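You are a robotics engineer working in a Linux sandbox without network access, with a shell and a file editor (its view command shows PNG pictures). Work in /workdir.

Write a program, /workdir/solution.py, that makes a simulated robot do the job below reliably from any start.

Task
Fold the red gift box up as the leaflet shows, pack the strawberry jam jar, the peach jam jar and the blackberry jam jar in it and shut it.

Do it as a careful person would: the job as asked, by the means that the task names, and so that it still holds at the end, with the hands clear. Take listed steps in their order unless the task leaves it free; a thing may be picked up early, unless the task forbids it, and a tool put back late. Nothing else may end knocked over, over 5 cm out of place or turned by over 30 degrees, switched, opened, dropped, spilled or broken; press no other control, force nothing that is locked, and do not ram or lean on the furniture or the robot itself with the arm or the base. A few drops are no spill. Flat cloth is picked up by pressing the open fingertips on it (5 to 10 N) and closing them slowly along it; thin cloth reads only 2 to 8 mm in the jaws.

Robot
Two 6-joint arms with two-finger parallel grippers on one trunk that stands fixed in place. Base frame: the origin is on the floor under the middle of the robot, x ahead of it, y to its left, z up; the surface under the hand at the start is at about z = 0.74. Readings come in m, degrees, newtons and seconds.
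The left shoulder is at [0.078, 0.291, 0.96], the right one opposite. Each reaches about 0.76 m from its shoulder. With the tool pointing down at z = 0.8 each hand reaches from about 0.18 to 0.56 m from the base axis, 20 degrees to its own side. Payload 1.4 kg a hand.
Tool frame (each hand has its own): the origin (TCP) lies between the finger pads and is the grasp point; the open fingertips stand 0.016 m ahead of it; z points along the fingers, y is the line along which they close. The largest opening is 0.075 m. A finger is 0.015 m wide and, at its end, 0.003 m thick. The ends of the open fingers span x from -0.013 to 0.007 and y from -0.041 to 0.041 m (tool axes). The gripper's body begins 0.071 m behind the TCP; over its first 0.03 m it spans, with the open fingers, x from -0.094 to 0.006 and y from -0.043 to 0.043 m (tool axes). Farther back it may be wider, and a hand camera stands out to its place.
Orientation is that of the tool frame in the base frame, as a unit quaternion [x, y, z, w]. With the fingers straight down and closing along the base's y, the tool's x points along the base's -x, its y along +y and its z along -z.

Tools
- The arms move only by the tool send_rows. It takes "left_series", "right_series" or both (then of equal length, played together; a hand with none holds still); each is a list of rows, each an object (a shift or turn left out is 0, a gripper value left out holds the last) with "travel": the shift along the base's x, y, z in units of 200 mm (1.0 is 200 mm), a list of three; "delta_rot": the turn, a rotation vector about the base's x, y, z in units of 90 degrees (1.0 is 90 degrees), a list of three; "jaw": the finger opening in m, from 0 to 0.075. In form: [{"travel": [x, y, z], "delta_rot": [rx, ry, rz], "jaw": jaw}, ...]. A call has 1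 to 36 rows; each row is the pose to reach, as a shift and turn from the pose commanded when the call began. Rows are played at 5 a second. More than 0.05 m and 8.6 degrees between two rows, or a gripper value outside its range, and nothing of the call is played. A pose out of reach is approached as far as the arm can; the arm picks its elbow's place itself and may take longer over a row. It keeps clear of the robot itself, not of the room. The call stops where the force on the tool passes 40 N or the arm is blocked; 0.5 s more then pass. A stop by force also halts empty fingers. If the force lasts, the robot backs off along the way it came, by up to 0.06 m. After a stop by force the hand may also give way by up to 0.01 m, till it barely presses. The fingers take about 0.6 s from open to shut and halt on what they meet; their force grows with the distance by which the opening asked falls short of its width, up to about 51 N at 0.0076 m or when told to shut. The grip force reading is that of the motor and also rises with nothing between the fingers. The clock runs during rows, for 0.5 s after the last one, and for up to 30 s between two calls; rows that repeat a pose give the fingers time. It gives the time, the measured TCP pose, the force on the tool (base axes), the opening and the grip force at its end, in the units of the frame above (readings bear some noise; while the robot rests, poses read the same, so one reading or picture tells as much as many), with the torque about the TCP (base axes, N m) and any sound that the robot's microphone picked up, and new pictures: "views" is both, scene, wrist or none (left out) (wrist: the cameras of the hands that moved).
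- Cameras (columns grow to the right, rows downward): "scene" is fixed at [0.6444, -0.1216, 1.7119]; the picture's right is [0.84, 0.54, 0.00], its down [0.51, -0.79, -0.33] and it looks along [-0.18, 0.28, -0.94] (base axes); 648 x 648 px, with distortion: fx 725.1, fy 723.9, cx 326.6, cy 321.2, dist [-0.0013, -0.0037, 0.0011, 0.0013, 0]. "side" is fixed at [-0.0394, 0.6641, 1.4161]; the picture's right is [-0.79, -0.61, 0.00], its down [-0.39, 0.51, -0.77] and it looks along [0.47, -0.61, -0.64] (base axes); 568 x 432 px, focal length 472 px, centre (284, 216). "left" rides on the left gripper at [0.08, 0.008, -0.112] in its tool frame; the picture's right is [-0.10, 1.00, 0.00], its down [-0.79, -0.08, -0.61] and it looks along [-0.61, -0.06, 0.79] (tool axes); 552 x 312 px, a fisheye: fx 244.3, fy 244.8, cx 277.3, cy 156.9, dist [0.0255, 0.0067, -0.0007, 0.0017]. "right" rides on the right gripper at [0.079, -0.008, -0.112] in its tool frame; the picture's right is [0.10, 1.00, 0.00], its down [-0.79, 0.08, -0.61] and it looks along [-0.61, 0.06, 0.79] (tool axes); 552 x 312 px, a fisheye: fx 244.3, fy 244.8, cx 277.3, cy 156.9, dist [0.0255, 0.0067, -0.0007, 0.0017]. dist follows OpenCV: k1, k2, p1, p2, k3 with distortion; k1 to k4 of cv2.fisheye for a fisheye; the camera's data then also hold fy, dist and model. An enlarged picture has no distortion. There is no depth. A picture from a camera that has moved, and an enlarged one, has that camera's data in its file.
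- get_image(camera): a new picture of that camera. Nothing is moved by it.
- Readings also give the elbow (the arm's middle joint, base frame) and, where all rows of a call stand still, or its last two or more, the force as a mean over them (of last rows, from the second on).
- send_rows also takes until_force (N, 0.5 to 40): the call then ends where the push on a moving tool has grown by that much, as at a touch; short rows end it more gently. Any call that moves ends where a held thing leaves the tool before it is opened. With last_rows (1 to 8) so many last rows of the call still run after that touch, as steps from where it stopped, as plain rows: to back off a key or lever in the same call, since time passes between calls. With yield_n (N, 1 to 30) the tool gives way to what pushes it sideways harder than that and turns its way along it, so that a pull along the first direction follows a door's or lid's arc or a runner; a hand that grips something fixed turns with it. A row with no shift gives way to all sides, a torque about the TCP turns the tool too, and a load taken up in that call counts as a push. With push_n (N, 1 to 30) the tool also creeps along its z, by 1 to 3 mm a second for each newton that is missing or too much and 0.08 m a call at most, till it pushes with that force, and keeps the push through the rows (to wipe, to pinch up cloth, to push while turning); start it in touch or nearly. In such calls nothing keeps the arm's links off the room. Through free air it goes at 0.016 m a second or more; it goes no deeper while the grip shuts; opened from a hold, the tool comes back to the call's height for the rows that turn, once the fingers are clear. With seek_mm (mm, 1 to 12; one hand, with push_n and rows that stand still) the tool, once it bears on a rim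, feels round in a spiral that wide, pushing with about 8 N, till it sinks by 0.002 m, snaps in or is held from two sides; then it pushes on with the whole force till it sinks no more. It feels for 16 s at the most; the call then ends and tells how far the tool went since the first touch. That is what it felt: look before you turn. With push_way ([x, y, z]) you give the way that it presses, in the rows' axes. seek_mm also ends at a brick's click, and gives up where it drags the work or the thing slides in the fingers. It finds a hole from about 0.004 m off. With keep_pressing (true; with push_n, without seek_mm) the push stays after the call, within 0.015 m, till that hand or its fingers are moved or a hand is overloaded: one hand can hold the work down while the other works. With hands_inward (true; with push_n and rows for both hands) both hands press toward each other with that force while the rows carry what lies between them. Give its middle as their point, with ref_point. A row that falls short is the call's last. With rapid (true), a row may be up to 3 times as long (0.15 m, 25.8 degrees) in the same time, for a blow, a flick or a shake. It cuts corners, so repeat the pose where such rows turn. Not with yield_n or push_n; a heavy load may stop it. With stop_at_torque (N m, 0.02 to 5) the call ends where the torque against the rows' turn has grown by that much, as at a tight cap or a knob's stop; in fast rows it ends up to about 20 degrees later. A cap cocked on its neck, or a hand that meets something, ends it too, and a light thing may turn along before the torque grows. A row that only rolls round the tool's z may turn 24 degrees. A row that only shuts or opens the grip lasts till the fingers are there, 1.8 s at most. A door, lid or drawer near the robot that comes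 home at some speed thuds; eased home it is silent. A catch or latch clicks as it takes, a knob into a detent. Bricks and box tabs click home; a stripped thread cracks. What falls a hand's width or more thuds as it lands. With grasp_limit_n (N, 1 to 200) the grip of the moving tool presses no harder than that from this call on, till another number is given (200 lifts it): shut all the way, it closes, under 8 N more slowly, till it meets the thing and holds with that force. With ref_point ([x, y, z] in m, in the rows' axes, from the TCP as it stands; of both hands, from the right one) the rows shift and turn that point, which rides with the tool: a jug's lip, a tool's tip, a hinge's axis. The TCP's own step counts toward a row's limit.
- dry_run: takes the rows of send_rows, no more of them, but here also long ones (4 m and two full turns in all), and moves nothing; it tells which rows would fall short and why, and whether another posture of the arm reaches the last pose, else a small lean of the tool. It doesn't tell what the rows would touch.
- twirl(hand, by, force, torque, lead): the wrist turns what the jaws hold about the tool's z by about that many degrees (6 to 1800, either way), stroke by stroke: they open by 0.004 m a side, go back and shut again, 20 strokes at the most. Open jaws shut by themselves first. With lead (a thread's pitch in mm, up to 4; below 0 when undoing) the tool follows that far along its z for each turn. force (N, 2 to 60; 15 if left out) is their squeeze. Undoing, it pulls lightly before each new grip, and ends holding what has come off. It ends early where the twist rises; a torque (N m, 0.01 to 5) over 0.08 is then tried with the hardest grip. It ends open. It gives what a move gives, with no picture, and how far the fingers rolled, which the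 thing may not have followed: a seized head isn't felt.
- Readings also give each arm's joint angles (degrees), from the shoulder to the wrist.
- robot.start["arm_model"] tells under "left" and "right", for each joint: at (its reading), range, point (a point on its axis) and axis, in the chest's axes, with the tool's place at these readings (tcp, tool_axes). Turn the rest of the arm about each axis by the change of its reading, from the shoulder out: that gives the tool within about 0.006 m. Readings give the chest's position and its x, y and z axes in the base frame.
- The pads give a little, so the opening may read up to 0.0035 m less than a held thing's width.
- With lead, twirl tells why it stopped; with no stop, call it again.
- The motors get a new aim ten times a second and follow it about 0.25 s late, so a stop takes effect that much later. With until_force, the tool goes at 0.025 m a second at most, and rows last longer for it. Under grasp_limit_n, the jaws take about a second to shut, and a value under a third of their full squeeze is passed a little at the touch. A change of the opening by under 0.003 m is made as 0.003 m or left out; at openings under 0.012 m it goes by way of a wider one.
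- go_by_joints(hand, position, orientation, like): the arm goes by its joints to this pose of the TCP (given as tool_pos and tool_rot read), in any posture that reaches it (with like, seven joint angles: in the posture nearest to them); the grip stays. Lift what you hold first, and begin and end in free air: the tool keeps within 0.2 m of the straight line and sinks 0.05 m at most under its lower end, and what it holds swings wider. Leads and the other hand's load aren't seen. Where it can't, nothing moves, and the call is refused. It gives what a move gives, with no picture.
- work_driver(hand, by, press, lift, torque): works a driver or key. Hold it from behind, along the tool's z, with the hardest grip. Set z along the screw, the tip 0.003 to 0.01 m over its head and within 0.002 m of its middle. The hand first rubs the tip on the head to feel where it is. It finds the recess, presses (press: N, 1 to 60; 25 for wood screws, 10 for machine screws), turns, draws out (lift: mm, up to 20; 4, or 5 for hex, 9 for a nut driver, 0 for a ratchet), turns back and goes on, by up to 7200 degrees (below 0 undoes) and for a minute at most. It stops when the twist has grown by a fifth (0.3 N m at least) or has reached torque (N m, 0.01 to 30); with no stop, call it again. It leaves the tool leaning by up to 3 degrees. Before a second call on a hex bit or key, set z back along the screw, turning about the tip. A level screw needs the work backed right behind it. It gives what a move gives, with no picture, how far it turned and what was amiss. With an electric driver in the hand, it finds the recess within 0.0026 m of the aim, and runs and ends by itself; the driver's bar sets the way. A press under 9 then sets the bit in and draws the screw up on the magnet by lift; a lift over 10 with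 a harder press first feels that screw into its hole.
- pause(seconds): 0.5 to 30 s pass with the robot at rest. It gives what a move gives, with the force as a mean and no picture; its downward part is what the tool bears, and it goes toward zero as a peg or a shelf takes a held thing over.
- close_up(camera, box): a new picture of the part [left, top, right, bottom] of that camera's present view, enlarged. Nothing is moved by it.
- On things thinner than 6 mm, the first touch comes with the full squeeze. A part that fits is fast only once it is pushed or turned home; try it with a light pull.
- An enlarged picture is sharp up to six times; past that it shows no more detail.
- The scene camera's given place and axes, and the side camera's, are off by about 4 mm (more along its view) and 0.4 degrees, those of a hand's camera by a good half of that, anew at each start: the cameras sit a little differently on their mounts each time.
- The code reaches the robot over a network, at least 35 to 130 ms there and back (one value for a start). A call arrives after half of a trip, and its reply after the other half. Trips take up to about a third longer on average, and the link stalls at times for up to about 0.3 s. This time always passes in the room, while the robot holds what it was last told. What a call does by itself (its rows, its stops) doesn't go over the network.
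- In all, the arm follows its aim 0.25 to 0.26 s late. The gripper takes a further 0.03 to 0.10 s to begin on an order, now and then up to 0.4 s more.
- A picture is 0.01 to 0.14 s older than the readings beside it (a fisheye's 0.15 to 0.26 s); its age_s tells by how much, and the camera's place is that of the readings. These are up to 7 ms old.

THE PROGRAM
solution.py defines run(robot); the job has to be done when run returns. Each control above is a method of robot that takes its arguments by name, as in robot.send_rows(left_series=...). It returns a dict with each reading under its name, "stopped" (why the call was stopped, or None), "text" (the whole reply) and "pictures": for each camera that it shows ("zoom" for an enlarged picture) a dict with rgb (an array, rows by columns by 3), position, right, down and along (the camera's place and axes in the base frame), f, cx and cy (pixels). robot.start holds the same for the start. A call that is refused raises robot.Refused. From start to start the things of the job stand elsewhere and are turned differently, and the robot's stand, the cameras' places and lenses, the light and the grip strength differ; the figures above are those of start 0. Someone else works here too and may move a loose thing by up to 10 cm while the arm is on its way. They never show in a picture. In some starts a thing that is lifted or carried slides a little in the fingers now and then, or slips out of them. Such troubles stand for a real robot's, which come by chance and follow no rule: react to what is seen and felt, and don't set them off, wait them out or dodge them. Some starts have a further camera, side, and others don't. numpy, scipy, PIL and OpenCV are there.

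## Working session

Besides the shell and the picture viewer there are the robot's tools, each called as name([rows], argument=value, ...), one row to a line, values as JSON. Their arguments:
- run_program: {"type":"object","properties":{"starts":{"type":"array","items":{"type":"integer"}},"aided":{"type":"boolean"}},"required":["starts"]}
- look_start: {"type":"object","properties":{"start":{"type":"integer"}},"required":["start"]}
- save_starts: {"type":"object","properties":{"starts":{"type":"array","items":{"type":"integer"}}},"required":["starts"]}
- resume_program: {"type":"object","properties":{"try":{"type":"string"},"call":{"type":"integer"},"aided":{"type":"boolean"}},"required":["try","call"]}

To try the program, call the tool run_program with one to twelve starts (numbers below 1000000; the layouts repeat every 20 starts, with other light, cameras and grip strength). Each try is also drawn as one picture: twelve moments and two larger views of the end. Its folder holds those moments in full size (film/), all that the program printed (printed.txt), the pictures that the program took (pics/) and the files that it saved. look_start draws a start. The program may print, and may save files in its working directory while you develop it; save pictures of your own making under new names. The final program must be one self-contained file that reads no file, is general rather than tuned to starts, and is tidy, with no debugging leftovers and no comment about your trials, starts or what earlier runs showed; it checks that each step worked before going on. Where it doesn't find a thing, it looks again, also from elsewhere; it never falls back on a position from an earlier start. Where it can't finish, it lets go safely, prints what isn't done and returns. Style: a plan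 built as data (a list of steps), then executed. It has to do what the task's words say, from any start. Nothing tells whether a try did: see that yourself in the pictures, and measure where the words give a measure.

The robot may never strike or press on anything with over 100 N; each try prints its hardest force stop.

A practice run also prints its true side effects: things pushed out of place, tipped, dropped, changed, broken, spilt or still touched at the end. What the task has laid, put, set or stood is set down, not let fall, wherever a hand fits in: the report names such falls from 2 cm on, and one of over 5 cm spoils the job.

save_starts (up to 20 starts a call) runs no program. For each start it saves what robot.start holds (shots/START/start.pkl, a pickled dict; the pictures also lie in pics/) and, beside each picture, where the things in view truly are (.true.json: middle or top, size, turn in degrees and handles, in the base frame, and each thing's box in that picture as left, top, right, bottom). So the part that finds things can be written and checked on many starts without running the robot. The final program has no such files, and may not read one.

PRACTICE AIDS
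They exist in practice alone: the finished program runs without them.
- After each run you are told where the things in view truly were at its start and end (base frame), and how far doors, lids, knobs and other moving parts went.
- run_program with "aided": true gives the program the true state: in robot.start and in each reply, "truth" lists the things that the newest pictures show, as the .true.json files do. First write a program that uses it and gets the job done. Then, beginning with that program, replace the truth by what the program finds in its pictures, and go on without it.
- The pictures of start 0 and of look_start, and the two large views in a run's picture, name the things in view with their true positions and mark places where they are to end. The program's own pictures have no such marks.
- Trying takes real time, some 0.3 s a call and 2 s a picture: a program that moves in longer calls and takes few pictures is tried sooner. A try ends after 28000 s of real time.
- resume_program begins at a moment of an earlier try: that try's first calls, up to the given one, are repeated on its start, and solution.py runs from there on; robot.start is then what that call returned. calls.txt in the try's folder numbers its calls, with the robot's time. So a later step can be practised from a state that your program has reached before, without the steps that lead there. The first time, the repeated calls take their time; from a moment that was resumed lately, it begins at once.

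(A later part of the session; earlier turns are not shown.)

```bash
cd /workdir && cat src/j_sides.py src/k_pack.py src/y_plan.py
```

```text
# ---------------------------------------------------------------- the side walls

def side_axes(e, tilt, sweep):
    """Tool axes for work on a side wall: tilted outward, and reaching in from the front by sweep."""
    return rot(e * Y, tilt) @ lean(Y, sweep, -Y)


def outward(e, angle):
    """The direction that rises by an angle from pointing out of the box's end."""
    return np.array([e * cos(angle), 0, sin(angle)])


def scoop(e, outer, fold, tilt, lap, off=0):
    """The outer finger under the inner wall's free edge, lapping it by lap."""
    top = np.interp(fold, [20, 55], [0, 10])
    crease, along, normal = face('inner' + END[e], {'outer' + END[e]: outer, 'top' + END[e]: top,
                                                    'inner' + END[e]: fold - top})
    R, up = side_axes(e, tilt, 15), outward(e, 90 - tilt)
    tip = crease + 58 * along - CARD / 2 * normal - lap * (up if up @ normal > 0 else along)
    return at(tip + off * outward(e, -tilt) - 12 * Y, R, fingertip(R, e * X, 60), jaw=60)


def deep_pinch(e, outer, slope, gap, beyond=0.5, off=0, down=0):
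    """The fingers astride the inner wall and the wall's top, their ends at the outer wall's top crease."""
    crease, along, _ = face('outer' + END[e], {'outer' + END[e]: outer})
    R = side_axes(e, 90 - slope, 23)
    tip = crease + 58.5 * along + beyond * outward(e, slope) + (CARD / 2 + off) * outward(e, slope - 90)
    return at(tip - 12 * Y, R, fingertip(R, e * X, max(gap, CARD), 6), -down * Z, gap)


def prop(e, outer, tilt, gap, lap, sweep=30, inward=0, down=0, jaw=None):
    """The outer fingertip on the outer wall, lap below its top."""
    crease, along, normal = face('outer' + END[e], {'outer' + END[e]: outer})
    R, up = side_axes(e, tilt, sweep), outward(e, 90 - tilt)
    tip = crease + 59 * along - CARD / 2 * normal - lap * (up if up @ normal > 0 else along)
    return at(tip - 10 * Y, R, fingertip(R, e * X, gap, 6), inward * normal - down * Z, gap if jaw is None else jaw)


def before_roll(e, outer):
    return placed(shift(7 * e, 0, 0), prop(e, np.clip(outer, 16, 22), 22, OPEN, 12, 25))


def crease_top(job, e):
    """Lift the side flap and crease it where the wall's top begins, so that it will roll over there."""
    def under_edge():
        outer = job.angles.get('outer' + END[e], 0)
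        return scoop(e, outer, slope_of('inner' + END[e], job.angles) - outer - 4, 32, 16, off=5)
    hand = HAND_AT[e]
    clamp_front(job, -e)
    job.approach(hand, backed(under_edge(), 50))
    job.move(hand, [backed(under_edge(), 20)])
    job.rig.settle(hand)
    job.move(hand, [under_edge()], speed=8, rest=0)
    lifting = [scoop(e, outer, np.interp(outer, [0, 6], [32, 55]), 32, np.interp(outer, [0, 15], [17, 22]))
               for outer in (0, 3, 6, 15, 25, 40, 55, 70) if outer >= job.angles.get('outer' + END[e], 0)]
    job.angles.update({'outer' + END[e]: 25, 'top' + END[e]: 46, 'inner' + END[e]: 17})
    job.move(hand, lifting, speed=10)
    job.move(hand, [scoop(e, 45, 35, 35, 30), deep_pinch(e, 42, 50, 60, 21, 3), deep_pinch(e, 42, 50, 60, off=2),
                    deep_pinch(e, 42, 48, 8, off=1)], speed=8)
    job.rig.settle(hand, 2)
    job.move(hand, [deep_pinch(e, 42, 46, 3)], rest=0)
    job.pinch(hand, 200)
    job.move(hand, [deep_pinch(e, outer, slope, 0, down=down) for outer, slope, down in
                    ((33, 65, 0.5), (20, 82, 1), (8, 95, 1.5), (2, 101, 1.5), (0, 105, 1.5))], speed=6, spin=4)
    job.move(hand, [deep_pinch(e, 30, 92, 0), prop(e, 28, 5, 30, 3, 23)], speed=8)
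    job.move(hand, [backed(prop(e, 28, 5, 30, 3, 23), 85)], rest=0)


def roll_side(job, e):
    """Raise the outer wall and roll the inner one over the ears; keep hold of both."""
    hand = HAND_AT[e]
    job.approach(hand, raised(backed(before_roll(e, 22), 45), 35))
    start = before_roll(e, job.angles['outer' + END[e]])
    job.move(hand, [backed(start, 40), start], speed=12, rest=0)
    job.move(hand, [prop(e, outer, tilt, OPEN, 10, 25, push) for outer, tilt, push in
                    ((22, 24, 0), (30, 28, 0), (40, 38, 0.5), (55, 50, 1), (70, 58, 2), (80, 62, 2.5), (88, 62, 2.5))], speed=8)
    for tilt, gap, lap, inward, down in ((60, 46, 15, 2.5, 2), (25, 46, 18, 1.5, 2), (10, 43, 20, 1, 1.5),
                                         (0, 30, 28, 0, 1), (0, 20, 33, 0, 0)):
        job.move(hand, [prop(e, 89, tilt, gap, lap, 28, inward, down)], speed=4, rest=1)
        tip = apply(job.tool(hand), fingertip(side_axes(e, 0, 0), e * X, gap, 6))
        expect(job.arms[hand].gap < gap + 5 and tip[2] < 57, 'the inner wall does not roll over')
    job.holds[hand] = Hold('side')
    squeeze_side(job, e)
    job.angles.update({name + END[e]: 90 for name in ('outer', 'top', 'inner')})
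    job.move(hand, [prop(e, 90, 0, 9, 36, down=3, jaw=0)])


def squeeze_side(job, e):
    """Squeeze the inner wall flat against the ears, then hold it lightly."""
    hand = HAND_AT[e]
    job.move(hand, [prop(e, 97, -7, 9, 36, jaw=0)], speed=4, grasp_limit_n=200)
    job.move(hand, [prop(e, 90, 0, 9, 36, jaw=0)], speed=4)
    job.pinch(hand, 6, 6, 12)


def lock_side(job, e):
    """Draw the inner wall down until its tab clicks into the slot; keep hold of it."""
    hand, clicks = HAND_AT[e], job.rig.clicks
    for _ in range(3):
        for grip, down in ((3, 7), (6, 10), (6, 13), (10, 16)):
            job.move(hand, [prop(e, 90, 0, 9, 36, down=down, jaw=0)], rest=3, grasp_limit_n=grip)
            if job.rig.clicks > clicks:
                job.move(hand, [prop(e, 90, 0, 9, 36, down=8, jaw=0)], grasp_limit_n=30)
                return
        squeeze_side(job, e)
    raise Trouble('the tab did not click')


def build_side(job, e):
    """Roll a side wall in and lock it.  For the first, both long walls have to stand upright while it locks."""
    first = not job.locked
    if job.holding(HAND_AT[-e]) != 'side':
        clamp_front(job, -e)
    roll_side(job, e)
    if first:
        hold_ear(job, -e)
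    job.working = HAND_AT[e]
    lock_side(job, e)
    job.locked |= {name + END[e] for name in ('outer', 'top', 'inner', 'front ear', 'back ear')}
    job.angles.update({'top' + END[e]: 84, 'inner' + END[e]: 96})


# ---------------------------------------------------------------- the jars

Taken = namedtuple('Taken', 'name tilt grasp')
SLOTS = {'strawberry': 45.5, 'peach': 0, 'blackberry': -45.5}
JAR_WEIGHT = np.array([0, 0, 1.0, 0, 0, 0])
JAR_GRIP = np.array([-6, 0, 8.0])       # the point of the tool that goes 11 mm under the middle of a jar's lid


def on_jar(top, toward, tilt, jaw):
    return at(top - 11 * Z, lean(toward, tilt, -toward), JAR_GRIP, jaw=jaw)


def in_slot(slot, tilt, y=2):
    return on_jar(np.array([slot, y, CARD + JAR_HEIGHT]), -X, tilt, None)


def in_box(job, top):
    return (abs(apply(inv(job.B), top)[:2]) < [82, 45]).all()


def is_packed(job, name):
    """Whether a jar stands about in its slot, clear of where the wings and the tuck flap will go."""
    return name in job.room.jars and (abs(apply(inv(job.B), job.room.jars[name])[:2] - [SLOTS[name], 3]) < 11).all()


def is_taken(job, name):
    return is_packed(job, name) or bool(job.jar) and job.jar.name == name and job.arms['right'].gap > 30


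def choose_grasp(job, top, slot):
    """The way to lean the right hand that leaves it most room, both at the jar and in the box."""
    def worth(azimuth, tilt):
        taking = [raised(on_jar(top, heading(azimuth), tilt, 60), up) for up in (0, 60)]
        return min(space.ease(taking), setting[tilt], 20) - 0.1 * abs(tilt - 20) - 0.02 * abs(azimuth - 50)
    space = Space(job, 'right')
    setting = {tilt: space.ease([placed(job.B, raised(in_slot(slot, tilt), up)) for up in (0, 75)])
               for tilt in range(20 if slot < 0 else 10, 36 if slot > 0 else 51, 5)}
    azimuths = [place_of(job.B)[2] + 180] if in_box(job, top) else range(-60, 151, 15)
    azimuth, tilt = max(product(azimuths, setting), key=lambda choice: worth(*choice))
    return heading(azimuth), tilt


def take_jar(job, name):
    """Look for a jar, look again from above it, take it by its lid and lift it."""
    hand = 'right'
    arm, job.jar = job.arms[hand], None
    arm.cargo = arm.cargo[:0]
    job.let_go(hand)
    top = job.look_for_jar(name)
    for _ in range(4):
        del job.room.jars[name]
        toward, tilt = choose_grasp(job, top, SLOTS[name])
        job.room.jars[name] = top
        job.travel(hand, raised(on_jar(top, toward, tilt, 60), 55))
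        seen = find_lid(job.view(hand), name, top, 60)
        if seen is not None and norm(seen - top) < 9:
            break
        top = job.look_for_jar(name)
    else:
        raise Trouble(f'the {name} jam jar does not stay put')
    top = (top + seen) / 2
    grasp = on_jar(top, toward, tilt, 60)
    job.rig.move(hand, [raised(grasp, 8), grasp], speed=12)
    job.rig.settle(hand)
    job.pinch(hand, 30, 36, 45)
    del job.room.jars[name]
    job.jar = Taken(name, tilt, grasp._replace(jaw=None))
    arm.cargo = apply(inv(arm.now), [top + JAR_WIDTH / 2 * heading(a) - JAR_HEIGHT * Z for a in range(0, 360, 30)])
    job.rig.move(hand, [raised(job.jar.grasp, 60)], speed=15, rest=0)


def open_and_rise(job):
    """Let go of a jar that stands."""
    arm, job.jar = job.arms['right'], None
    arm.cargo = arm.cargo[:0]
    job.rig.grip('right', 52)
    job.rig.move('right', [raised(Aim(arm.aim), 70)], speed=16, rest=0)


def set_jar(job, name):
    """Stand the jar that is in the fingers in its slot, and see that it is there."""
    hand, slot, tilt = 'right', SLOTS[name], job.jar.tilt
    job.approach(hand, raised(in_slot(75, tilt), 75))
    down, aside = in_slot(slot, tilt), in_slot(slot - 7 * (slot <= 0), tilt)._replace(push=JAR_WEIGHT)
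    job.move(hand, [placed(shift(0, 0, up), aside) for up in (72, 42)], speed=14)
    expect(job.arms[hand].gap > 30, f'the {name} jam jar slipped out of the fingers')
    job.rig.settle(hand)
    job.move(hand, [placed(shift(0, 0, 5), aside), raised(down, 3)._replace(push=JAR_WEIGHT), raised(down, -2)], speed=6)
    job.room.jars[name] = apply(job.B, (slot, 2, CARD + JAR_HEIGHT))
    open_and_rise(job)
    job.move(hand, [raised(in_slot(190, tilt), 80)], rest=0)
    job.look_for_jar(name)


def put_back(job):
    """Stand a jar that is still in the fingers where it was taken from."""
    if job.jar and job.arms['right'].gap > 30:
        job.travel('right', raised(job.jar.grasp, 55))
        job.rig.move('right', [raised(job.jar.grasp, 8), raised(job.jar.grasp, -3)], speed=8)
        open_and_rise(job)


# ---------------------------------------------------------------- the lid

UPRIGHT = {'back': 86, 'lid': 2}


def on_wing(e, angles, wing, gap, push=0, reach=33):
    """The front fingertip on a wing's outside, reach from its crease; the other finger is behind the lid."""
    T = frames({**angles, 'wing' + END[e]: wing})['wing' + END[e]]
    R = rot(X, angles['back'] + angles['lid'] - 90) @ lean(-e * X, 60, e * X)
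    point = fingertip(R, -Y, gap + np.interp(wing, [40, 140], [7, 0]), -6)
    return at(apply(T, (e * (79.4 + reach), 156.4, 0)), R, point, push * T[:3, 2], gap)


def on_lid_edge(e, angles, gap):
    """The fingers astride a flat wing, their ends on the lid."""
    R = on_wing(e, angles, 0, 0).T[:3, :3]
    return at(apply(frames(angles)['lid'], (e * 62, 150, CARD / 2)), R, TIP - 6 * X, jaw=gap)


def hold_lid(job, e):
    """Hold the lid upright from one side: by itself while that wing is flat, else together with the wing."""
    hand = HAND_AT[e]
    if hand in job.holds:
        return
    if job.angles.get('wing' + END[e], 0) > 45:
        return press_wing(job, e)
    job.approach(hand, backed(on_lid_edge(e, job.angles, 44), 75))
    job.holds[hand] = Hold('lid')
    job.move(hand, [on_lid_edge(e, job.angles, 44)], speed=12)
    job.pinch(hand, 30)
    job.angles.update(UPRIGHT)
    job.move(hand, [on_lid_edge(e, job.angles, 0)], speed=6)


def press_wing(job, e):
    """Sweep a wing right over and pinch it to the lid."""
    def before():
        start = job.angles.get('wing' + END[e], 0)
        return on_wing(e, job.angles, start - 20, 46) if start > 20 else placed(shift(0, 15, 0), on_wing(e, job.angles, 0, 46))
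    hand, start = HAND_AT[e], job.angles.get('wing' + END[e], 0)
    job.approach(hand, backed(before(), 45))
    job.move(hand, [before()], rest=0)
    job.angles['wing' + END[e]] = 95
    job.move(hand, [on_wing(e, job.angles, wing, np.interp(wing, [90, 120, 160], [46, 36, 17]),
                            np.interp(wing, [0, 60, 100, 130], [0, 2, 2, 0]))
                    for wing in range(0, 161, 20) if wing > start - 20], speed=7)
    job.move(hand, [on_wing(e, job.angles, 172, 8)], speed=5, rest=0, grasp_limit_n=12)
    way_out = [on_wing(e, job.angles, wing, gap) for wing, gap in ((160, 20), (130, 38), (100, 48), (70, 48))]
    job.holds[hand] = Hold('wing', [*way_out, backed(way_out[-1], 50)], {'wing' + END[e]: 95})
    job.pinch(hand, 12, 4.4, 12)
    job.angles['wing' + END[e]] = 172


def fold_wing(job, e):
    """Fold a wing so far that it springs back square, while the other hand holds the lid."""
    hold_lid(job, -e)
    press_wing(job, e)


def clear_hands(job):
    for hand in HANDS:
        job.let_go(hand)
    for hand in HANDS:
        job.park(hand)
    job.look()


def are_clear(job):
    return not job.holds and not job.working


def tuck_contacts(lid, tuck, reach=36):
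    """Spots on the outsides of the tuck flap and of the lid, reach from the crease between them."""
    placed = frames({'back': 90, 'lid': lid, 'tuck': tuck})
    return apply(placed['tuck'], (0, 194.6 + reach, 0)), apply(placed['lid'], (0, 194.6 - reach, 0))


def lid_axes(roll):
    return rot(X, roll) @ lean(X, 35, -X)


def on_tuck(lid, tuck, forward=0, down=0):
    """The front fingertip on the tuck flap's outside; the other finger stays clear of the lid."""
    R = lid_axes(-8)
    return at(tuck_contacts(lid, tuck)[0], R, fingertip(R, -Y, 62 + np.interp(lid + tuck, [40, 120], [5, 0]), 6),
              -forward * Y - down * Z, 62)


def round_tuck(lid, tuck, down, slack=-1):
    """Lid and tuck flap between the fingertips, as a wedge."""
    front, back = tuck_contacts(lid, tuck)
    return at((front + back) / 2, lid_axes(lid + tuck / 2 - 90), TIP + 6 * X, -down * Z, norm(front - back) + slack)


def on_lid(lid, roll, gap, down, reach=36):
    """The back fingertip on the lid."""
    R = lid_axes(roll)
    return at(tuck_contacts(lid, 0, reach)[1], R, fingertip(R, Y, gap, 6), -down * Z, gap)


def shut_lid(job):
    """Bend the tuck flap under, swing the lid down until the flap is behind the front wall, and press it home."""
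    hand = 'left'

    def behind():
        return placed(shift(0, 16, 0), on_tuck(job.angles['back'] + job.angles['lid'] - 90, job.angles['tuck']))
    job.approach(hand, placed(shift(-45, 5, 20), behind()))
    job.move(hand, [behind()], rest=0)
    job.move(hand, [on_tuck(*stage) for stage in ((8, 35, 0.3, 2), (16, 44, 0, 3.6), (20, 55, -2, 6), (22, 70, -2, 5.5),
                                                 (24, 85, -2, 5))], speed=5)
    job.rig.settle(hand, 3, 3)
    job.move(hand, [round_tuck(28, 100, 5.5, 2), round_tuck(32, 112, 5), round_tuck(36, 120, 5)], speed=4, spin=3)
    job.move(hand, [round_tuck(lid, 120, 4.2) for lid in (45, 55, 64)], speed=4, spin=3)
    job.rig.settle(hand, 3, 3)
    job.move(hand, [on_lid(64, 22, 48, 5), on_lid(66, 8, 58, 6)], speed=4, spin=3)
    job.move(hand, [on_lid(78, 5, 58, 8), on_lid(90, 5, 58, 9)], speed=4)
    job.move(hand, [on_lid(88, 5, 58, 0), raised(on_lid(90, 5, 58, 0), 30), raised(on_lid(90, 5, 0, 0, 12), 30)], rest=0)
    job.move(hand, [on_lid(89, 5, 0, 0, 12), on_lid(91, 5, 0, 9, 12)], speed=6)
    job.move(hand, [on_lid(90, 5, 0, 0, 12), raised(on_lid(90, 5, 0, 0, 12), 60)], speed=10, rest=0)
    job.angles.update(back=90, lid=90, tuck=90)


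# ---------------------------------------------------------------- the plan

def uses(hand, *aims):
    return [(hand, aim) for aim in aims]


def crease_uses(panel):
    gap = CREASES[panel][1]
    return uses('left', on_crease(panel, -3, 60, gap), on_crease(panel, -3, 4, gap), on_crease(panel, 55, 6, gap))


def pinch_uses(pinch, shapes):
    return uses('left', pinch.over({pinch.panel: 20}), pinch.astride({pinch.panel: 20}), *map(pinch.aim, shapes))


def end_uses(e):
    """The poses of the hand that folds the ears and creases the flap at one end, and of the one that holds."""
    ears = [on_ear(e, wall, angle) for wall in ('front', 'back') for angle in (0, 50, 90, 130, 175)]
    return uses(HAND_AT[-e], CLAMPS[-e].aim({'front': 90}), CLAMPS[-e].over({'front': 80})) + uses(
        HAND_AT[e], *ears, on_ear(e, 'back', 0, 60), scoop(e, 0, 20, 32, 16, 5), backed(scoop(e, 0, 20, 32, 16, 5), 50),
        scoop(e, 70, 55, 32, 22), deep_pinch(e, 42, 50, 60), deep_pinch(e, 0, 105, 0))


def roll_uses(e):
    start = before_roll(e, 22)
    return uses(HAND_AT[e], raised(backed(start, 45), 35), start, prop(e, 88, 62, OPEN, 10, 25), prop(e, 97, -7, 9, 36))


WALLS_UP = {'front': 85, 'back': 80, 'tuck': 20}
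BUILT = {**WALLS_UP, **{name + end: 90 for name in ('front ear', 'back ear', 'outer', 'top', 'inner') for end in 'LR'}}

FOR_FRONT = Station(np.array([375, 220, -5]), FLAT, crease_uses('front') + pinch_uses(
    FRONT_PINCH, [{'front': angle} for angle in (90, 120, 146)]))
FOR_BACK = Station(np.array([385, 160, -24]), {'front': 83}, crease_uses('tuck') + uses(
    'right', on_base(6), on_base(75)) + pinch_uses(TUCK_PINCH, map(back_shape, (30, 65, 100, 125, 150))))
FOR_FLAPS = Station(np.array([375, 225, -90]), WALLS_UP, crease_uses('innerL') + crease_uses('innerR') + uses(
    'left', TUCK_PINCH.aim(WALLS_UP)) + end_uses(1))
FOR_SIDES = Station(np.array([390, 220, -81]), {**WALLS_UP, 'outerR': 22, 'topR': 46, 'innerR': 17},
                    end_uses(-1) + roll_uses(-1) + roll_uses(1) + uses(
    'right', astride_ear(1, 55), astride_ear(1, 75, 21)))
FOR_JARS = Station(np.array([385, 100, -90]), BUILT, uses('right', prop(1, 90, 0, 9, 30), *(
    raised(in_slot(slot, 35 if slot > 0 else 45), up) for slot in SLOTS.values() for up in (0, 75))) + [
    (HAND_AT[e], aim) for e in END for aim in (backed(on_wing(e, UPRIGHT, 0, 46), 45), on_wing(e, UPRIGHT, 90, 46),
                                               on_wing(e, UPRIGHT, 172, 8))] + uses(
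    'left', placed(shift(0, 16, 0), on_tuck(-5, 22)), round_tuck(28, 100, 0), round_tuck(64, 120, 0)))

# A step is finished when its check says so (without one: when it has run to its end) and its folds are at least so far.
Step = namedtuple('Step', 'what action arguments folds check', defaults=((), {}, None))
SIDES = {-1: 'left', 1: 'right'}


def at_station(station):
    return Step('move the box to where the hands can work on it', bring, (station,), check=is_brought)


def lifting(what, panel):
    return Step(f'lift the {what} off the table', lift_flap, (panel,), check=is_lifted)


def end_steps(e):
    return [*(Step(f'fold the {SIDES[e]} {wall} ear in', fold_ear, (e, wall), {f'{wall} ear{END[e]}': 76})
              for wall in ('back', 'front')),
            Step(f'crease the {SIDES[e]} side flap', crease_top, (e,), {'outer' + END[e]: 8})]


def jar_steps(name):
    return [Step(f'take the {name} jam jar', take_jar, (name,), check=is_taken),
            Step(f'stand the {name} jam jar in the box', set_jar, (name,), check=is_packed)]


# The plan, in stages.  Within a stage, a step that has come undone is done again.
PLAN = [
    [Step('find the blank and the jars', survey),
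     *(Step(f'calibrate the {hand} arm', calibrate, (hand,)) for hand in HANDS[::-1])],
    [at_station(FOR_FRONT), lifting('front wall', 'front'), Step('fold the front wall up', raise_front, (), {'front': 55})],
    [at_station(FOR_BACK), lifting('tuck flap', 'tuck'), Step('fold the back wall up', raise_back, (), {'back': 50})],
    [at_station(FOR_FLAPS), *(lifting(f'{SIDES[e]} side flap', 'inner' + END[e]) for e in (1, -1)), *end_steps(1)],
    [at_station(FOR_SIDES), *end_steps(-1)],
    [at_station(FOR_SIDES), *(Step(f'roll the {SIDES[e]} side wall in and lock it', build_side, (e,)) for e in END)],
    [at_station(FOR_JARS), *(step for name in SLOTS for step in jar_steps(name))],
    [at_station(FOR_JARS), *(Step(f'fold the {SIDES[e]} lid wing', fold_wing, (e,), {'wing' + END[e]: 80}) for e in (1, -1)),
     Step('let go of the wings', clear_hands, check=are_clear)],
    [at_station(FOR_JARS), Step('shut the lid', shut_lid), Step('take the hands away', clear_hands, check=are_clear)],
]
TRIES = 5


def is_finished(job, step):
    ran = step.check(job, *step.arguments) if step.check else step.what in job.done
    return ran and all(job.angles.get(name, 0) >= least for name, least in step.folds.items())


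def perform(job, step):
    job.done.discard(step.what)
    try:
        step.action(job, *step.arguments)
        if step.folds and job.working not in job.holds:
            job.look()
        job.done.add(step.what)
    except (Trouble, job.robot.Refused) as trouble:
        print(f'Could not {step.what}: {trouble}.')
        job.recover()


def work_through(job, stage):
    """Do the first unfinished step of a stage until none is left; gives the steps that could not be done."""
    def unfinished():
        return [k for k, step in enumerate(stage) if not is_finished(job, step)]
    tries = Counter()
    job.so_far_so_good = lambda: all(k >= left[0] for k in unfinished())
    while (left := unfinished()) and tries[left[0]] < TRIES:
        tries[left[0]] += 1
        perform(job, stage[left[0]])
    return [stage[k] for k in left]


def give_up(job, steps):
    with suppress(Trouble):
        put_back(job)
    job.recover()
    for hand in HANDS:
        with suppress(Trouble):
            job.park(hand)
    print('Not done:', '; '.join(dict.fromkeys(step.what for step in steps)) + '.')


def run(robot):
    job = Job(robot)
    for number, stage in enumerate(PLAN):
        if left := work_through(job, stage):
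            return give_up(job, left + [step for later in PLAN[number + 1:] for step in later])
    print('The box is folded, packed and shut.')
```

```bash
cd /workdir && cat dev/aid.py dev/x2.py dev/from.sh dev/log.sh dev/mk.sh dev/ed.py dev/pre.py; cat dev/dry3.py
```

```text
# ---- development harness: truth instead of pictures, a log of every call, saved states for resuming
import pickle, os, sys, inspect
TN={'front wall':'front','back wall':'back','lid':'lid','tuck flap':'tuck'}
for e,w in (('L','left'),('R','right')):
    TN.update({f'{w} front ear':'front ear'+e,f'{w} back ear':'back ear'+e,f'{w} lid wing':'wing'+e,f'{w} outer wall':'outer'+e,f'{w} wall top':'top'+e,f'{w} inner wall':'inner'+e})
class Spy:
    def __init__(s,robot):
        s.r=robot; s.start=robot.start; s.Refused=robot.Refused; s.n=0; s.ang={}; s.B=None; s.jars={}; s.z=(0,0); s.clock=0; s.job=None; s.log=open('log.txt','w'); s.shown={}; s.k=0; s.step=0; s.D=None; s.fresh={}; s.see(robot.start)
    def see(s,r):
        s.clock=r.get('clock',s.clock)
        for t in r.get('truth',[]):
            n=t['name']
            if n=='red gift box': s.B0=on_table(t['centre'][0]*1e3,t['centre'][1]*1e3,t['yaw']); s.B=None if s.D is None else s.D@s.B0; s.z=(t['centre'][2]*1e3-741,t['tilt'])
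            elif n[13:] in TN: s.ang[TN[n[13:]]]=t['now']; s.fresh[TN[n[13:]]]=s.n
            elif 'jam' in n and s.D is not None: s.jars[n.split()[0]]=(apply(s.D,np.array(t['centre'])*1e3+JAR_HEIGHT/2*Z),t['tilt'])
    def __getattr__(s,name):
        f=getattr(s.r,name)
        def call(**k):
            r=f(**k); s.n+=1; s.see(r); s.last=r
            odd={x:r[x] for x in r if not x.startswith(('left_','right_','chest','arm_m')) and x not in ('text','clock','pictures','truth') and 'joints allow' not in x and r[x]}
            if odd: s.say('   !!',str(odd)[:230])
            return r
        return call
    def say(s,*a): print(*a,file=s.log,flush=True)
    def report(s,hands):
        if any(f.function=='calibrate' for f in inspect.stack(0)): return
        job=s.job; st=[f for f in inspect.stack(0)[2:] if f.function not in ('move','play','<module>','run','main','_run_code','_run_module_as_main','swing','grip','perform','_perform','work_through','go')]
        name='/'.join(f.function for f in st[:2][::-1]); i=lambda v:','.join('%.0f'%x for x in v); out=[f'{s.n} {s.clock:.0f}s {name}']
        B=s.B if s.B is not None else job.B
        if B is not None and job.B is not None:
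            for h in hands:
                a=job.arms[h]; out.append(f"{h[0]}({i(apply(inv(B)@a.now,TIP))}) e({i(B[:3,:3].T@(apply(a.now,TIP)-apply(a.aim,TIP)))}) g{a.gap:.1f}"+(f" S{s.last[h+'_grasp_force']:.0f}" if a.gap>a.row.jaw+2 else '')+(f" r({i(B[:3,:3].T@w)})" if abs(w:=turn_of(a.now[:3,:3]@a.aim[:3,:3].T)).max()>2.5 else ''))
            for k,v in s.ang.items():
                if abs(v-s.shown.get(k,0))>0.9: out.append(f'{k.replace(" ","")}={v:.0f}'); s.shown[k]=v
            d=np.r_[place_of(inv(job.B)@B),s.z]
            if abs(d).max()>1.6: out.append('box '+i(d))
            for k,(p,t) in s.jars.items():
                if norm(p-s.shown.get(k,p))>1.5: out.append(f'{k[:5]}({i(apply(inv(B),p))})t{t}')
                if k not in s.shown or norm(p-s.shown[k])>1.5: s.shown[k]=p
        s.say(*out)
def spy_on(job):
    spy=job.robot; spy.job=job
_play=Rig.play
def play(self,plans,*a,**k):
    try: return _play(self,plans,*a,**k)
    finally: self.robot.report(list(plans))
Rig.play=play
SAVE=True
_Fit=Fit.__init__
def fit_init(self,views,place,angles,doubts): self.given=(place,dict(angles),doubts); _Fit(self,views,place,angles,doubts); Fit.last=self
Fit.__init__=fit_init
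_look=Job.look
def look(job):
    spy=job.robot; n=spy.n
    try: _look(job)
    finally:
        F=Fit.last
        if spy.D is None and job.B is not None: spy.D=job.B@inv(spy.B0); spy.B=job.B
        if spy.B is not None:
            e=place_of(inv(spy.B)@F.B); bad={k:v-spy.ang.get(k,0) for k,v in F.angles.items() if spy.fresh.get(k,0)>n and abs(v-spy.ang.get(k,0))>(12 if k[:3] in ('top','inn') and 'top'+k[-1] in F.angles else 4.5)}
            odd=bad or abs(e).max()>2.5 or F.share<.66 or spy.n-n>2
            if odd: spy.say('   LOOK',spy.n,e.round(1),'%.2f'%F.share,*[f'{k}:{spy.ang.get(k,0):.0f}{v:+.0f}' for k,v in bad.items()],'calls',spy.n-n)
            if SAVE and (odd or len(job.angles)>2): pickle.dump(dict(views=[({**v.picture,'rgb':cv2.imencode('.jpg',v.picture['rgb'],[cv2.IMWRITE_JPEG_QUALITY,97,cv2.IMWRITE_JPEG_SAMPLING_FACTOR,cv2.IMWRITE_JPEG_SAMPLING_FACTOR_444])[1]},v.T) for v in F.views],guess=F.given,B=spy.B,ang=dict(spy.ang),fresh=[k for k in spy.ang if spy.fresh.get(k,0)>n],jars=dict(spy.jars),step=spy.step),open('look%03d.pkl'%spy.n,'wb'))
Job.look=look
_find_lid=find_lid
def find_lid(view,name,around,reach):
    p=_find_lid(view,name,around,reach); spy=SPY[0]
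    if name in spy.jars: spy.say('   LID',name,reach,view.picture.get('model'),None if p is None else (p-spy.jars[name][0]).round(1))
    return p
SPY=[None]; STOP=[]
class Halt(BaseException): pass
_perform=perform
def perform(job,step):
    spy=job.robot; spy.job=job; SPY[0]=spy; spy.step=[k for k,st in enumerate(PLAN) if any(step is x for x in st)][0]
    if any(w in step.what if isinstance(w,str) else w==spy.step for w in STOP): raise Halt
    spy.say('##',spy.step,step.what,job.B is not None and place_of(job.B).round())
    def action(*a):
        try: step.action(*a)
        except Trouble as t:
            import traceback; where='/'.join(f'{f.name}' for f in traceback.extract_tb(t.__traceback__)[1:]); spy.say('TROUBLE',t,where); snap(job,'trouble'); raise
    _perform(job,step._replace(action=action))
    if not is_finished(job,step): spy.say('UNFINISHED',{k:round(v) for k,v in job.angles.items()})
    if spy.step>0 or 'left' in step.what: mark(job)
def go(job,first=0):
    try:
        for k in range(first,len(PLAN)):
            if left:=work_through(job,PLAN[k]): job.robot.say('GIVE UP'); return give_up(job,left[:1])
        job.robot.say('FINISHED'); print('finished')
    except Halt: pass
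    finally: snap(job,'end',half=130)
def snap(job,name,camera='scene',half=190):
    spy=job.robot; spy.k+=1; v=View(spy.get_image(camera=camera)['pictures'][camera]); rgb=v.picture['rgb']
    if half:
        u=v.project(apply(job.B,[0,20,50]))[0]; w=half*v.picture['f']/norm(v.T[:3,3]-job.B[:3,3]); size=np.array(rgb.shape[1::-1])-1
        rgb=spy.close_up(camera=camera,box=[int(x) for x in (*np.clip(u-w,0,size),*np.clip(u+w,0,size))])['pictures']['zoom']['rgb']
    cv2.imwrite(f'p{spy.n:03d}_{name}_{camera}.png',rgb[...,::-1])
def key(r): return '/workdir/dev/state/n%.1f_%.0f.pkl'%(r['clock'],sum(r['left_joint angles'])+sum(r['right_joint angles']))
def pack(x):
    if isinstance(x,tuple) and hasattr(x,'_fields'): return ('NT',type(x).__name__,[pack(v) for v in x])
    if isinstance(x,dict): return {k:pack(v) for k,v in x.items()}
    return [pack(v) for v in x] if isinstance(x,list) else x
def unpack(x):
    if isinstance(x,tuple) and len(x)==3 and isinstance(x[0],str) and x[0]=='NT': return globals()[x[1]](*map(unpack,x[2]))
    if isinstance(x,dict): return {k:unpack(v) for k,v in x.items()}
    return [unpack(v) for v in x] if isinstance(x,list) else x
def mark(job,name=''):
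    spy=job.robot; r=spy.pause(seconds=0.5)
    arms={h:{**a.__dict__,'chain':a.chain.__dict__} for h,a in job.arms.items()}
    d=dict(job={k:v for k,v in job.__dict__.items() if k not in ('robot','rig','room','arms','so_far_so_good')},room=job.room.__dict__,arms=arms,rig={k:v for k,v in job.rig.__dict__.items() if k not in ('robot','arms')},spy={k:getattr(spy,k) for k in 'n ang B B0 D jars shown step'.split()})
    pickle.dump(pack(d),open(key(r),'wb')); spy.say('MARK',name,spy.n,r['clock'])
def restore(robot,file=None):
    spy=Spy(robot); d=unpack(pickle.load(open(file or key(robot.start),'rb'))); spy.__dict__.update(d['spy'])
    spy.start=pickle.load(open('/workdir/shots/10/start.pkl','rb')); job=Job(spy); job.__dict__.update(d['job']); job.room.__dict__.update(d['room']); job.rig.__dict__.update(d['rig'])
    for h,a in job.arms.items():
        x=d['arms'][h]; a.chain.__dict__.update(x.pop('chain')); a.__dict__.update(x)
    spy.job=job; SPY[0]=spy; job.so_far_so_good=lambda:True; return job
def run(robot):
    go(Job(Spy(robot)))
# usage: from.sh ["STOP list"]  -> builds a solution that resumes where the mark was made
cd /workdir; cat > dev/x4.py <<F
STOP[:]=[$1]
def run(robot):
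    job=restore(robot); go(job,job.robot.step)
F
sh dev/mk.sh x4
# usage: log.sh from_step [to_step] [run dir]
d=${3:-$(ls -d /workdir/runs/* | tail -1)}; awk -v a="^## $1 " -v b="^## ${2:-999} " '$0~a{f=1} $0~b{f=0} f' $d/log.txt | grep -v '^MARK' | sed -e 's/approach\/travel/appr/' -e "s/; the commanded pose.*//" | cut -c1-${W:-150}
cd /workdir; cat src/[a-y]_*.py dev/aid.py dev/$1.py > solution.py
def sub(f,a,b,n=1):
    f='/workdir/src/'+f+'.py'; s=open(f).read(); assert a in s,(f,a); open(f,'w').write(s.replace(a,b) if n==0 else s.replace(a,b,n))
def between(f,a,b,new):
    f='/workdir/src/'+f+'.py'; s=open(f).read(); i=s.index(a); j=s.index(b,i) if b else len(s); open(f,'w').write(s[:i]+new+s[j:])
import pickle,glob,time,sys,json,os
exec(''.join(open(f).read() for f in sorted(glob.glob('/workdir/src/[a-y]_*.py')))); exec(open('/workdir/dev/looks.py').read())
np.set_printoptions(precision=1,suppress=True,linewidth=200)
def things(k,cam='scene'): return {t['name']:t for f in glob.glob(f'/workdir/shots/{k}/pics/*{cam}.true.json') for t in json.load(open(f))['things']}
# offline dry run on an ideal robot.  usage: [S=start] dry3.py [state clock]
import sys,os,glob,time
os.chdir('/tmp'); exec(open('/workdir/solution.py').read())
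N=os.environ.get('S','10'); L=pickle.load(open(f'/workdir/runs/066_start{N}/log.pkl','rb')); st=L['start']
import json; st['truth']=[t for f in glob.glob(f'/workdir/shots/{N}/pics/*.true.json') for t in json.load(open(f))['things'] if 'now' not in t]
if len(sys.argv)>1:
    F=sorted(glob.glob('/workdir/dev/state/n%s*pkl'%sys.argv[1]),key=os.path.getmtime)[-1]; key=lambda r:F if r is st else '/tmp/dry.pkl'
else: key=lambda r:'/tmp/dry.pkl'
class Rb:
    start=st; Refused=KeyboardInterrupt; t=0.
    def send_rows(s,**k):
        s.t+=0.6+0.2*len(k.get('left_series') or k['right_series']); return dict(st,stopped=None,clock=s.t,truth=[],text='')
    def get_image(s,camera): return dict(pictures={**st['pictures'],**L['scene']['pictures']})
    def close_up(s,**k): return dict(pictures=L['zoom']['pictures'] if s.t<9 and not hasattr(s,'z') else dict(zoom=L['scene']['pictures']['scene']))
    def go_by_joints(s,**k): return dict(st,clock=s.t,truth=[])
    def pause(s,**k): return dict(st,clock=s.t,truth=[])
Arm.read=lambda s,r:None if hasattr(s,'q') else s.__dict__.update(q=np.array(r[s.side+'_joint angles'],float)[JOINTS],gap=75)
snap=lambda *a,**k:None; _expect=expect; expect=lambda f,t:None if 'fingers' in t or 'roll over' in t else _expect(f,t)
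W={}; PLAN[0][1:]=[]; real_look=Job.look; Job.look=lambda job:real_look(job) if job.B is None else None
real_jar=Job.look_for_jar
def jar(job,name): rb.z=1; return job.room.jars[name] if name in job.room.jars else real_jar(job,name)
Job.look_for_jar=jar; lid0=find_lid; find_lid=lambda v,n,a,r:a if r==60 else lid0(v,n,a,r)
def play(self,plans,*a,**k):
    job=self.robot.job
    name='/'.join(f.function for f in [f for f in inspect.stack(0)[1:] if f.function not in ('move','play','<module>','run','main','swing','grip','perform','action')][:2][::-1]); name=str(self.robot.step)+name
    for h,rows in plans.items():
        sp=Space(job,h); arm=job.arms[h]; w=W.setdefault((name,h[0]),{})
        for row in rows[::2]:
            H,Lk=arm.body(row.q,max(row.jaw,40*('jar' in name))); d=dict(joint=arm.chain.margin(row.q),trunk=sp.from_trunk(row.q,row.jaw),room=min(job.room.clearance(H).min(),job.room.clearance(Lk).min()-42),arms=min(t.query(P)[0].min()-a-b for t,a in zip(sp.trees,(0,42)) for P,b in ((H,0),(Lk,42)))-20)
            for x,v in d.items(): w[x]=min(w.get(x,999),round(v))
    r=_play(self,plans,*a,**k)
    for h in plans: a=job.arms[h]; a.q=a.row.q; a.gap=max(a.row.jaw,40 if self.robot.step==6 and h=='right' else 2.5) if a.row.jaw or 'lift_flap' not in name else 58
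    self.clicks+=1; self.robot.last=st; return r
Rig.play=play; rb=Rb(); t0=time.process_time()
try: run(rb)
finally:
    for k,w in W.items():
        bad={x:v for x,v in w.items() if v<2}
        if bad: print(*k,bad,end='; ')
    print(); T=open('log.txt').read().split('\n'); print(*[b.split()[1]+b[b.index('['):].strip().replace(' ','') for a,b in zip([l for l in T if l[:2]=='##'],[l for l in T if l[:2]=='##'][1:]) if 'move the box' in a and '[' in b])
    print('sim %.0f s, cpu %.0f s'%(rb.t,time.process_time()-t0))
```

```bash
cd /workdir && sh dev/mk.sh x2 && (for s in 16 17; do S=$s timeout 500 python3 dev/dry3.py 2>&1 | tail -6 | cut -c1-600; done)
```

```text
Could not move the box to where the hands can work on it: the box did not get to where it is wanted.
finished
1work_through/lift_flap l {'joint': 0}; 5roll_side/squeeze_side l {'arms': -4}; 6take_jar/travel r {'joint': 1}; 6take_jar/pinch r {'room': 0}; 
1[437.143.-43.] 2[395.160.-24.] 3[384.225.-90.] 4[390.220.-81.] 6[385.85.-90.]
sim 641 s, cpu 14 s
finished
1bring/push_blank l {'trunk': 0}; 2work_through/raise_back l {'trunk': -3}; 5roll_side/squeeze_side l {'arms': -4}; 6take_jar/travel r {'trunk': -18}; 6work_through/take_jar r {'trunk': -18}; 6take_jar/pinch r {'trunk': -18, 'room': 0}; 
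1[325.210.-4.] 2[355.144.-14.] 3[374.225.-90.] 4[390.220.-81.] 6[385.85.-90.]
sim 708 s, cpu 22 s
```

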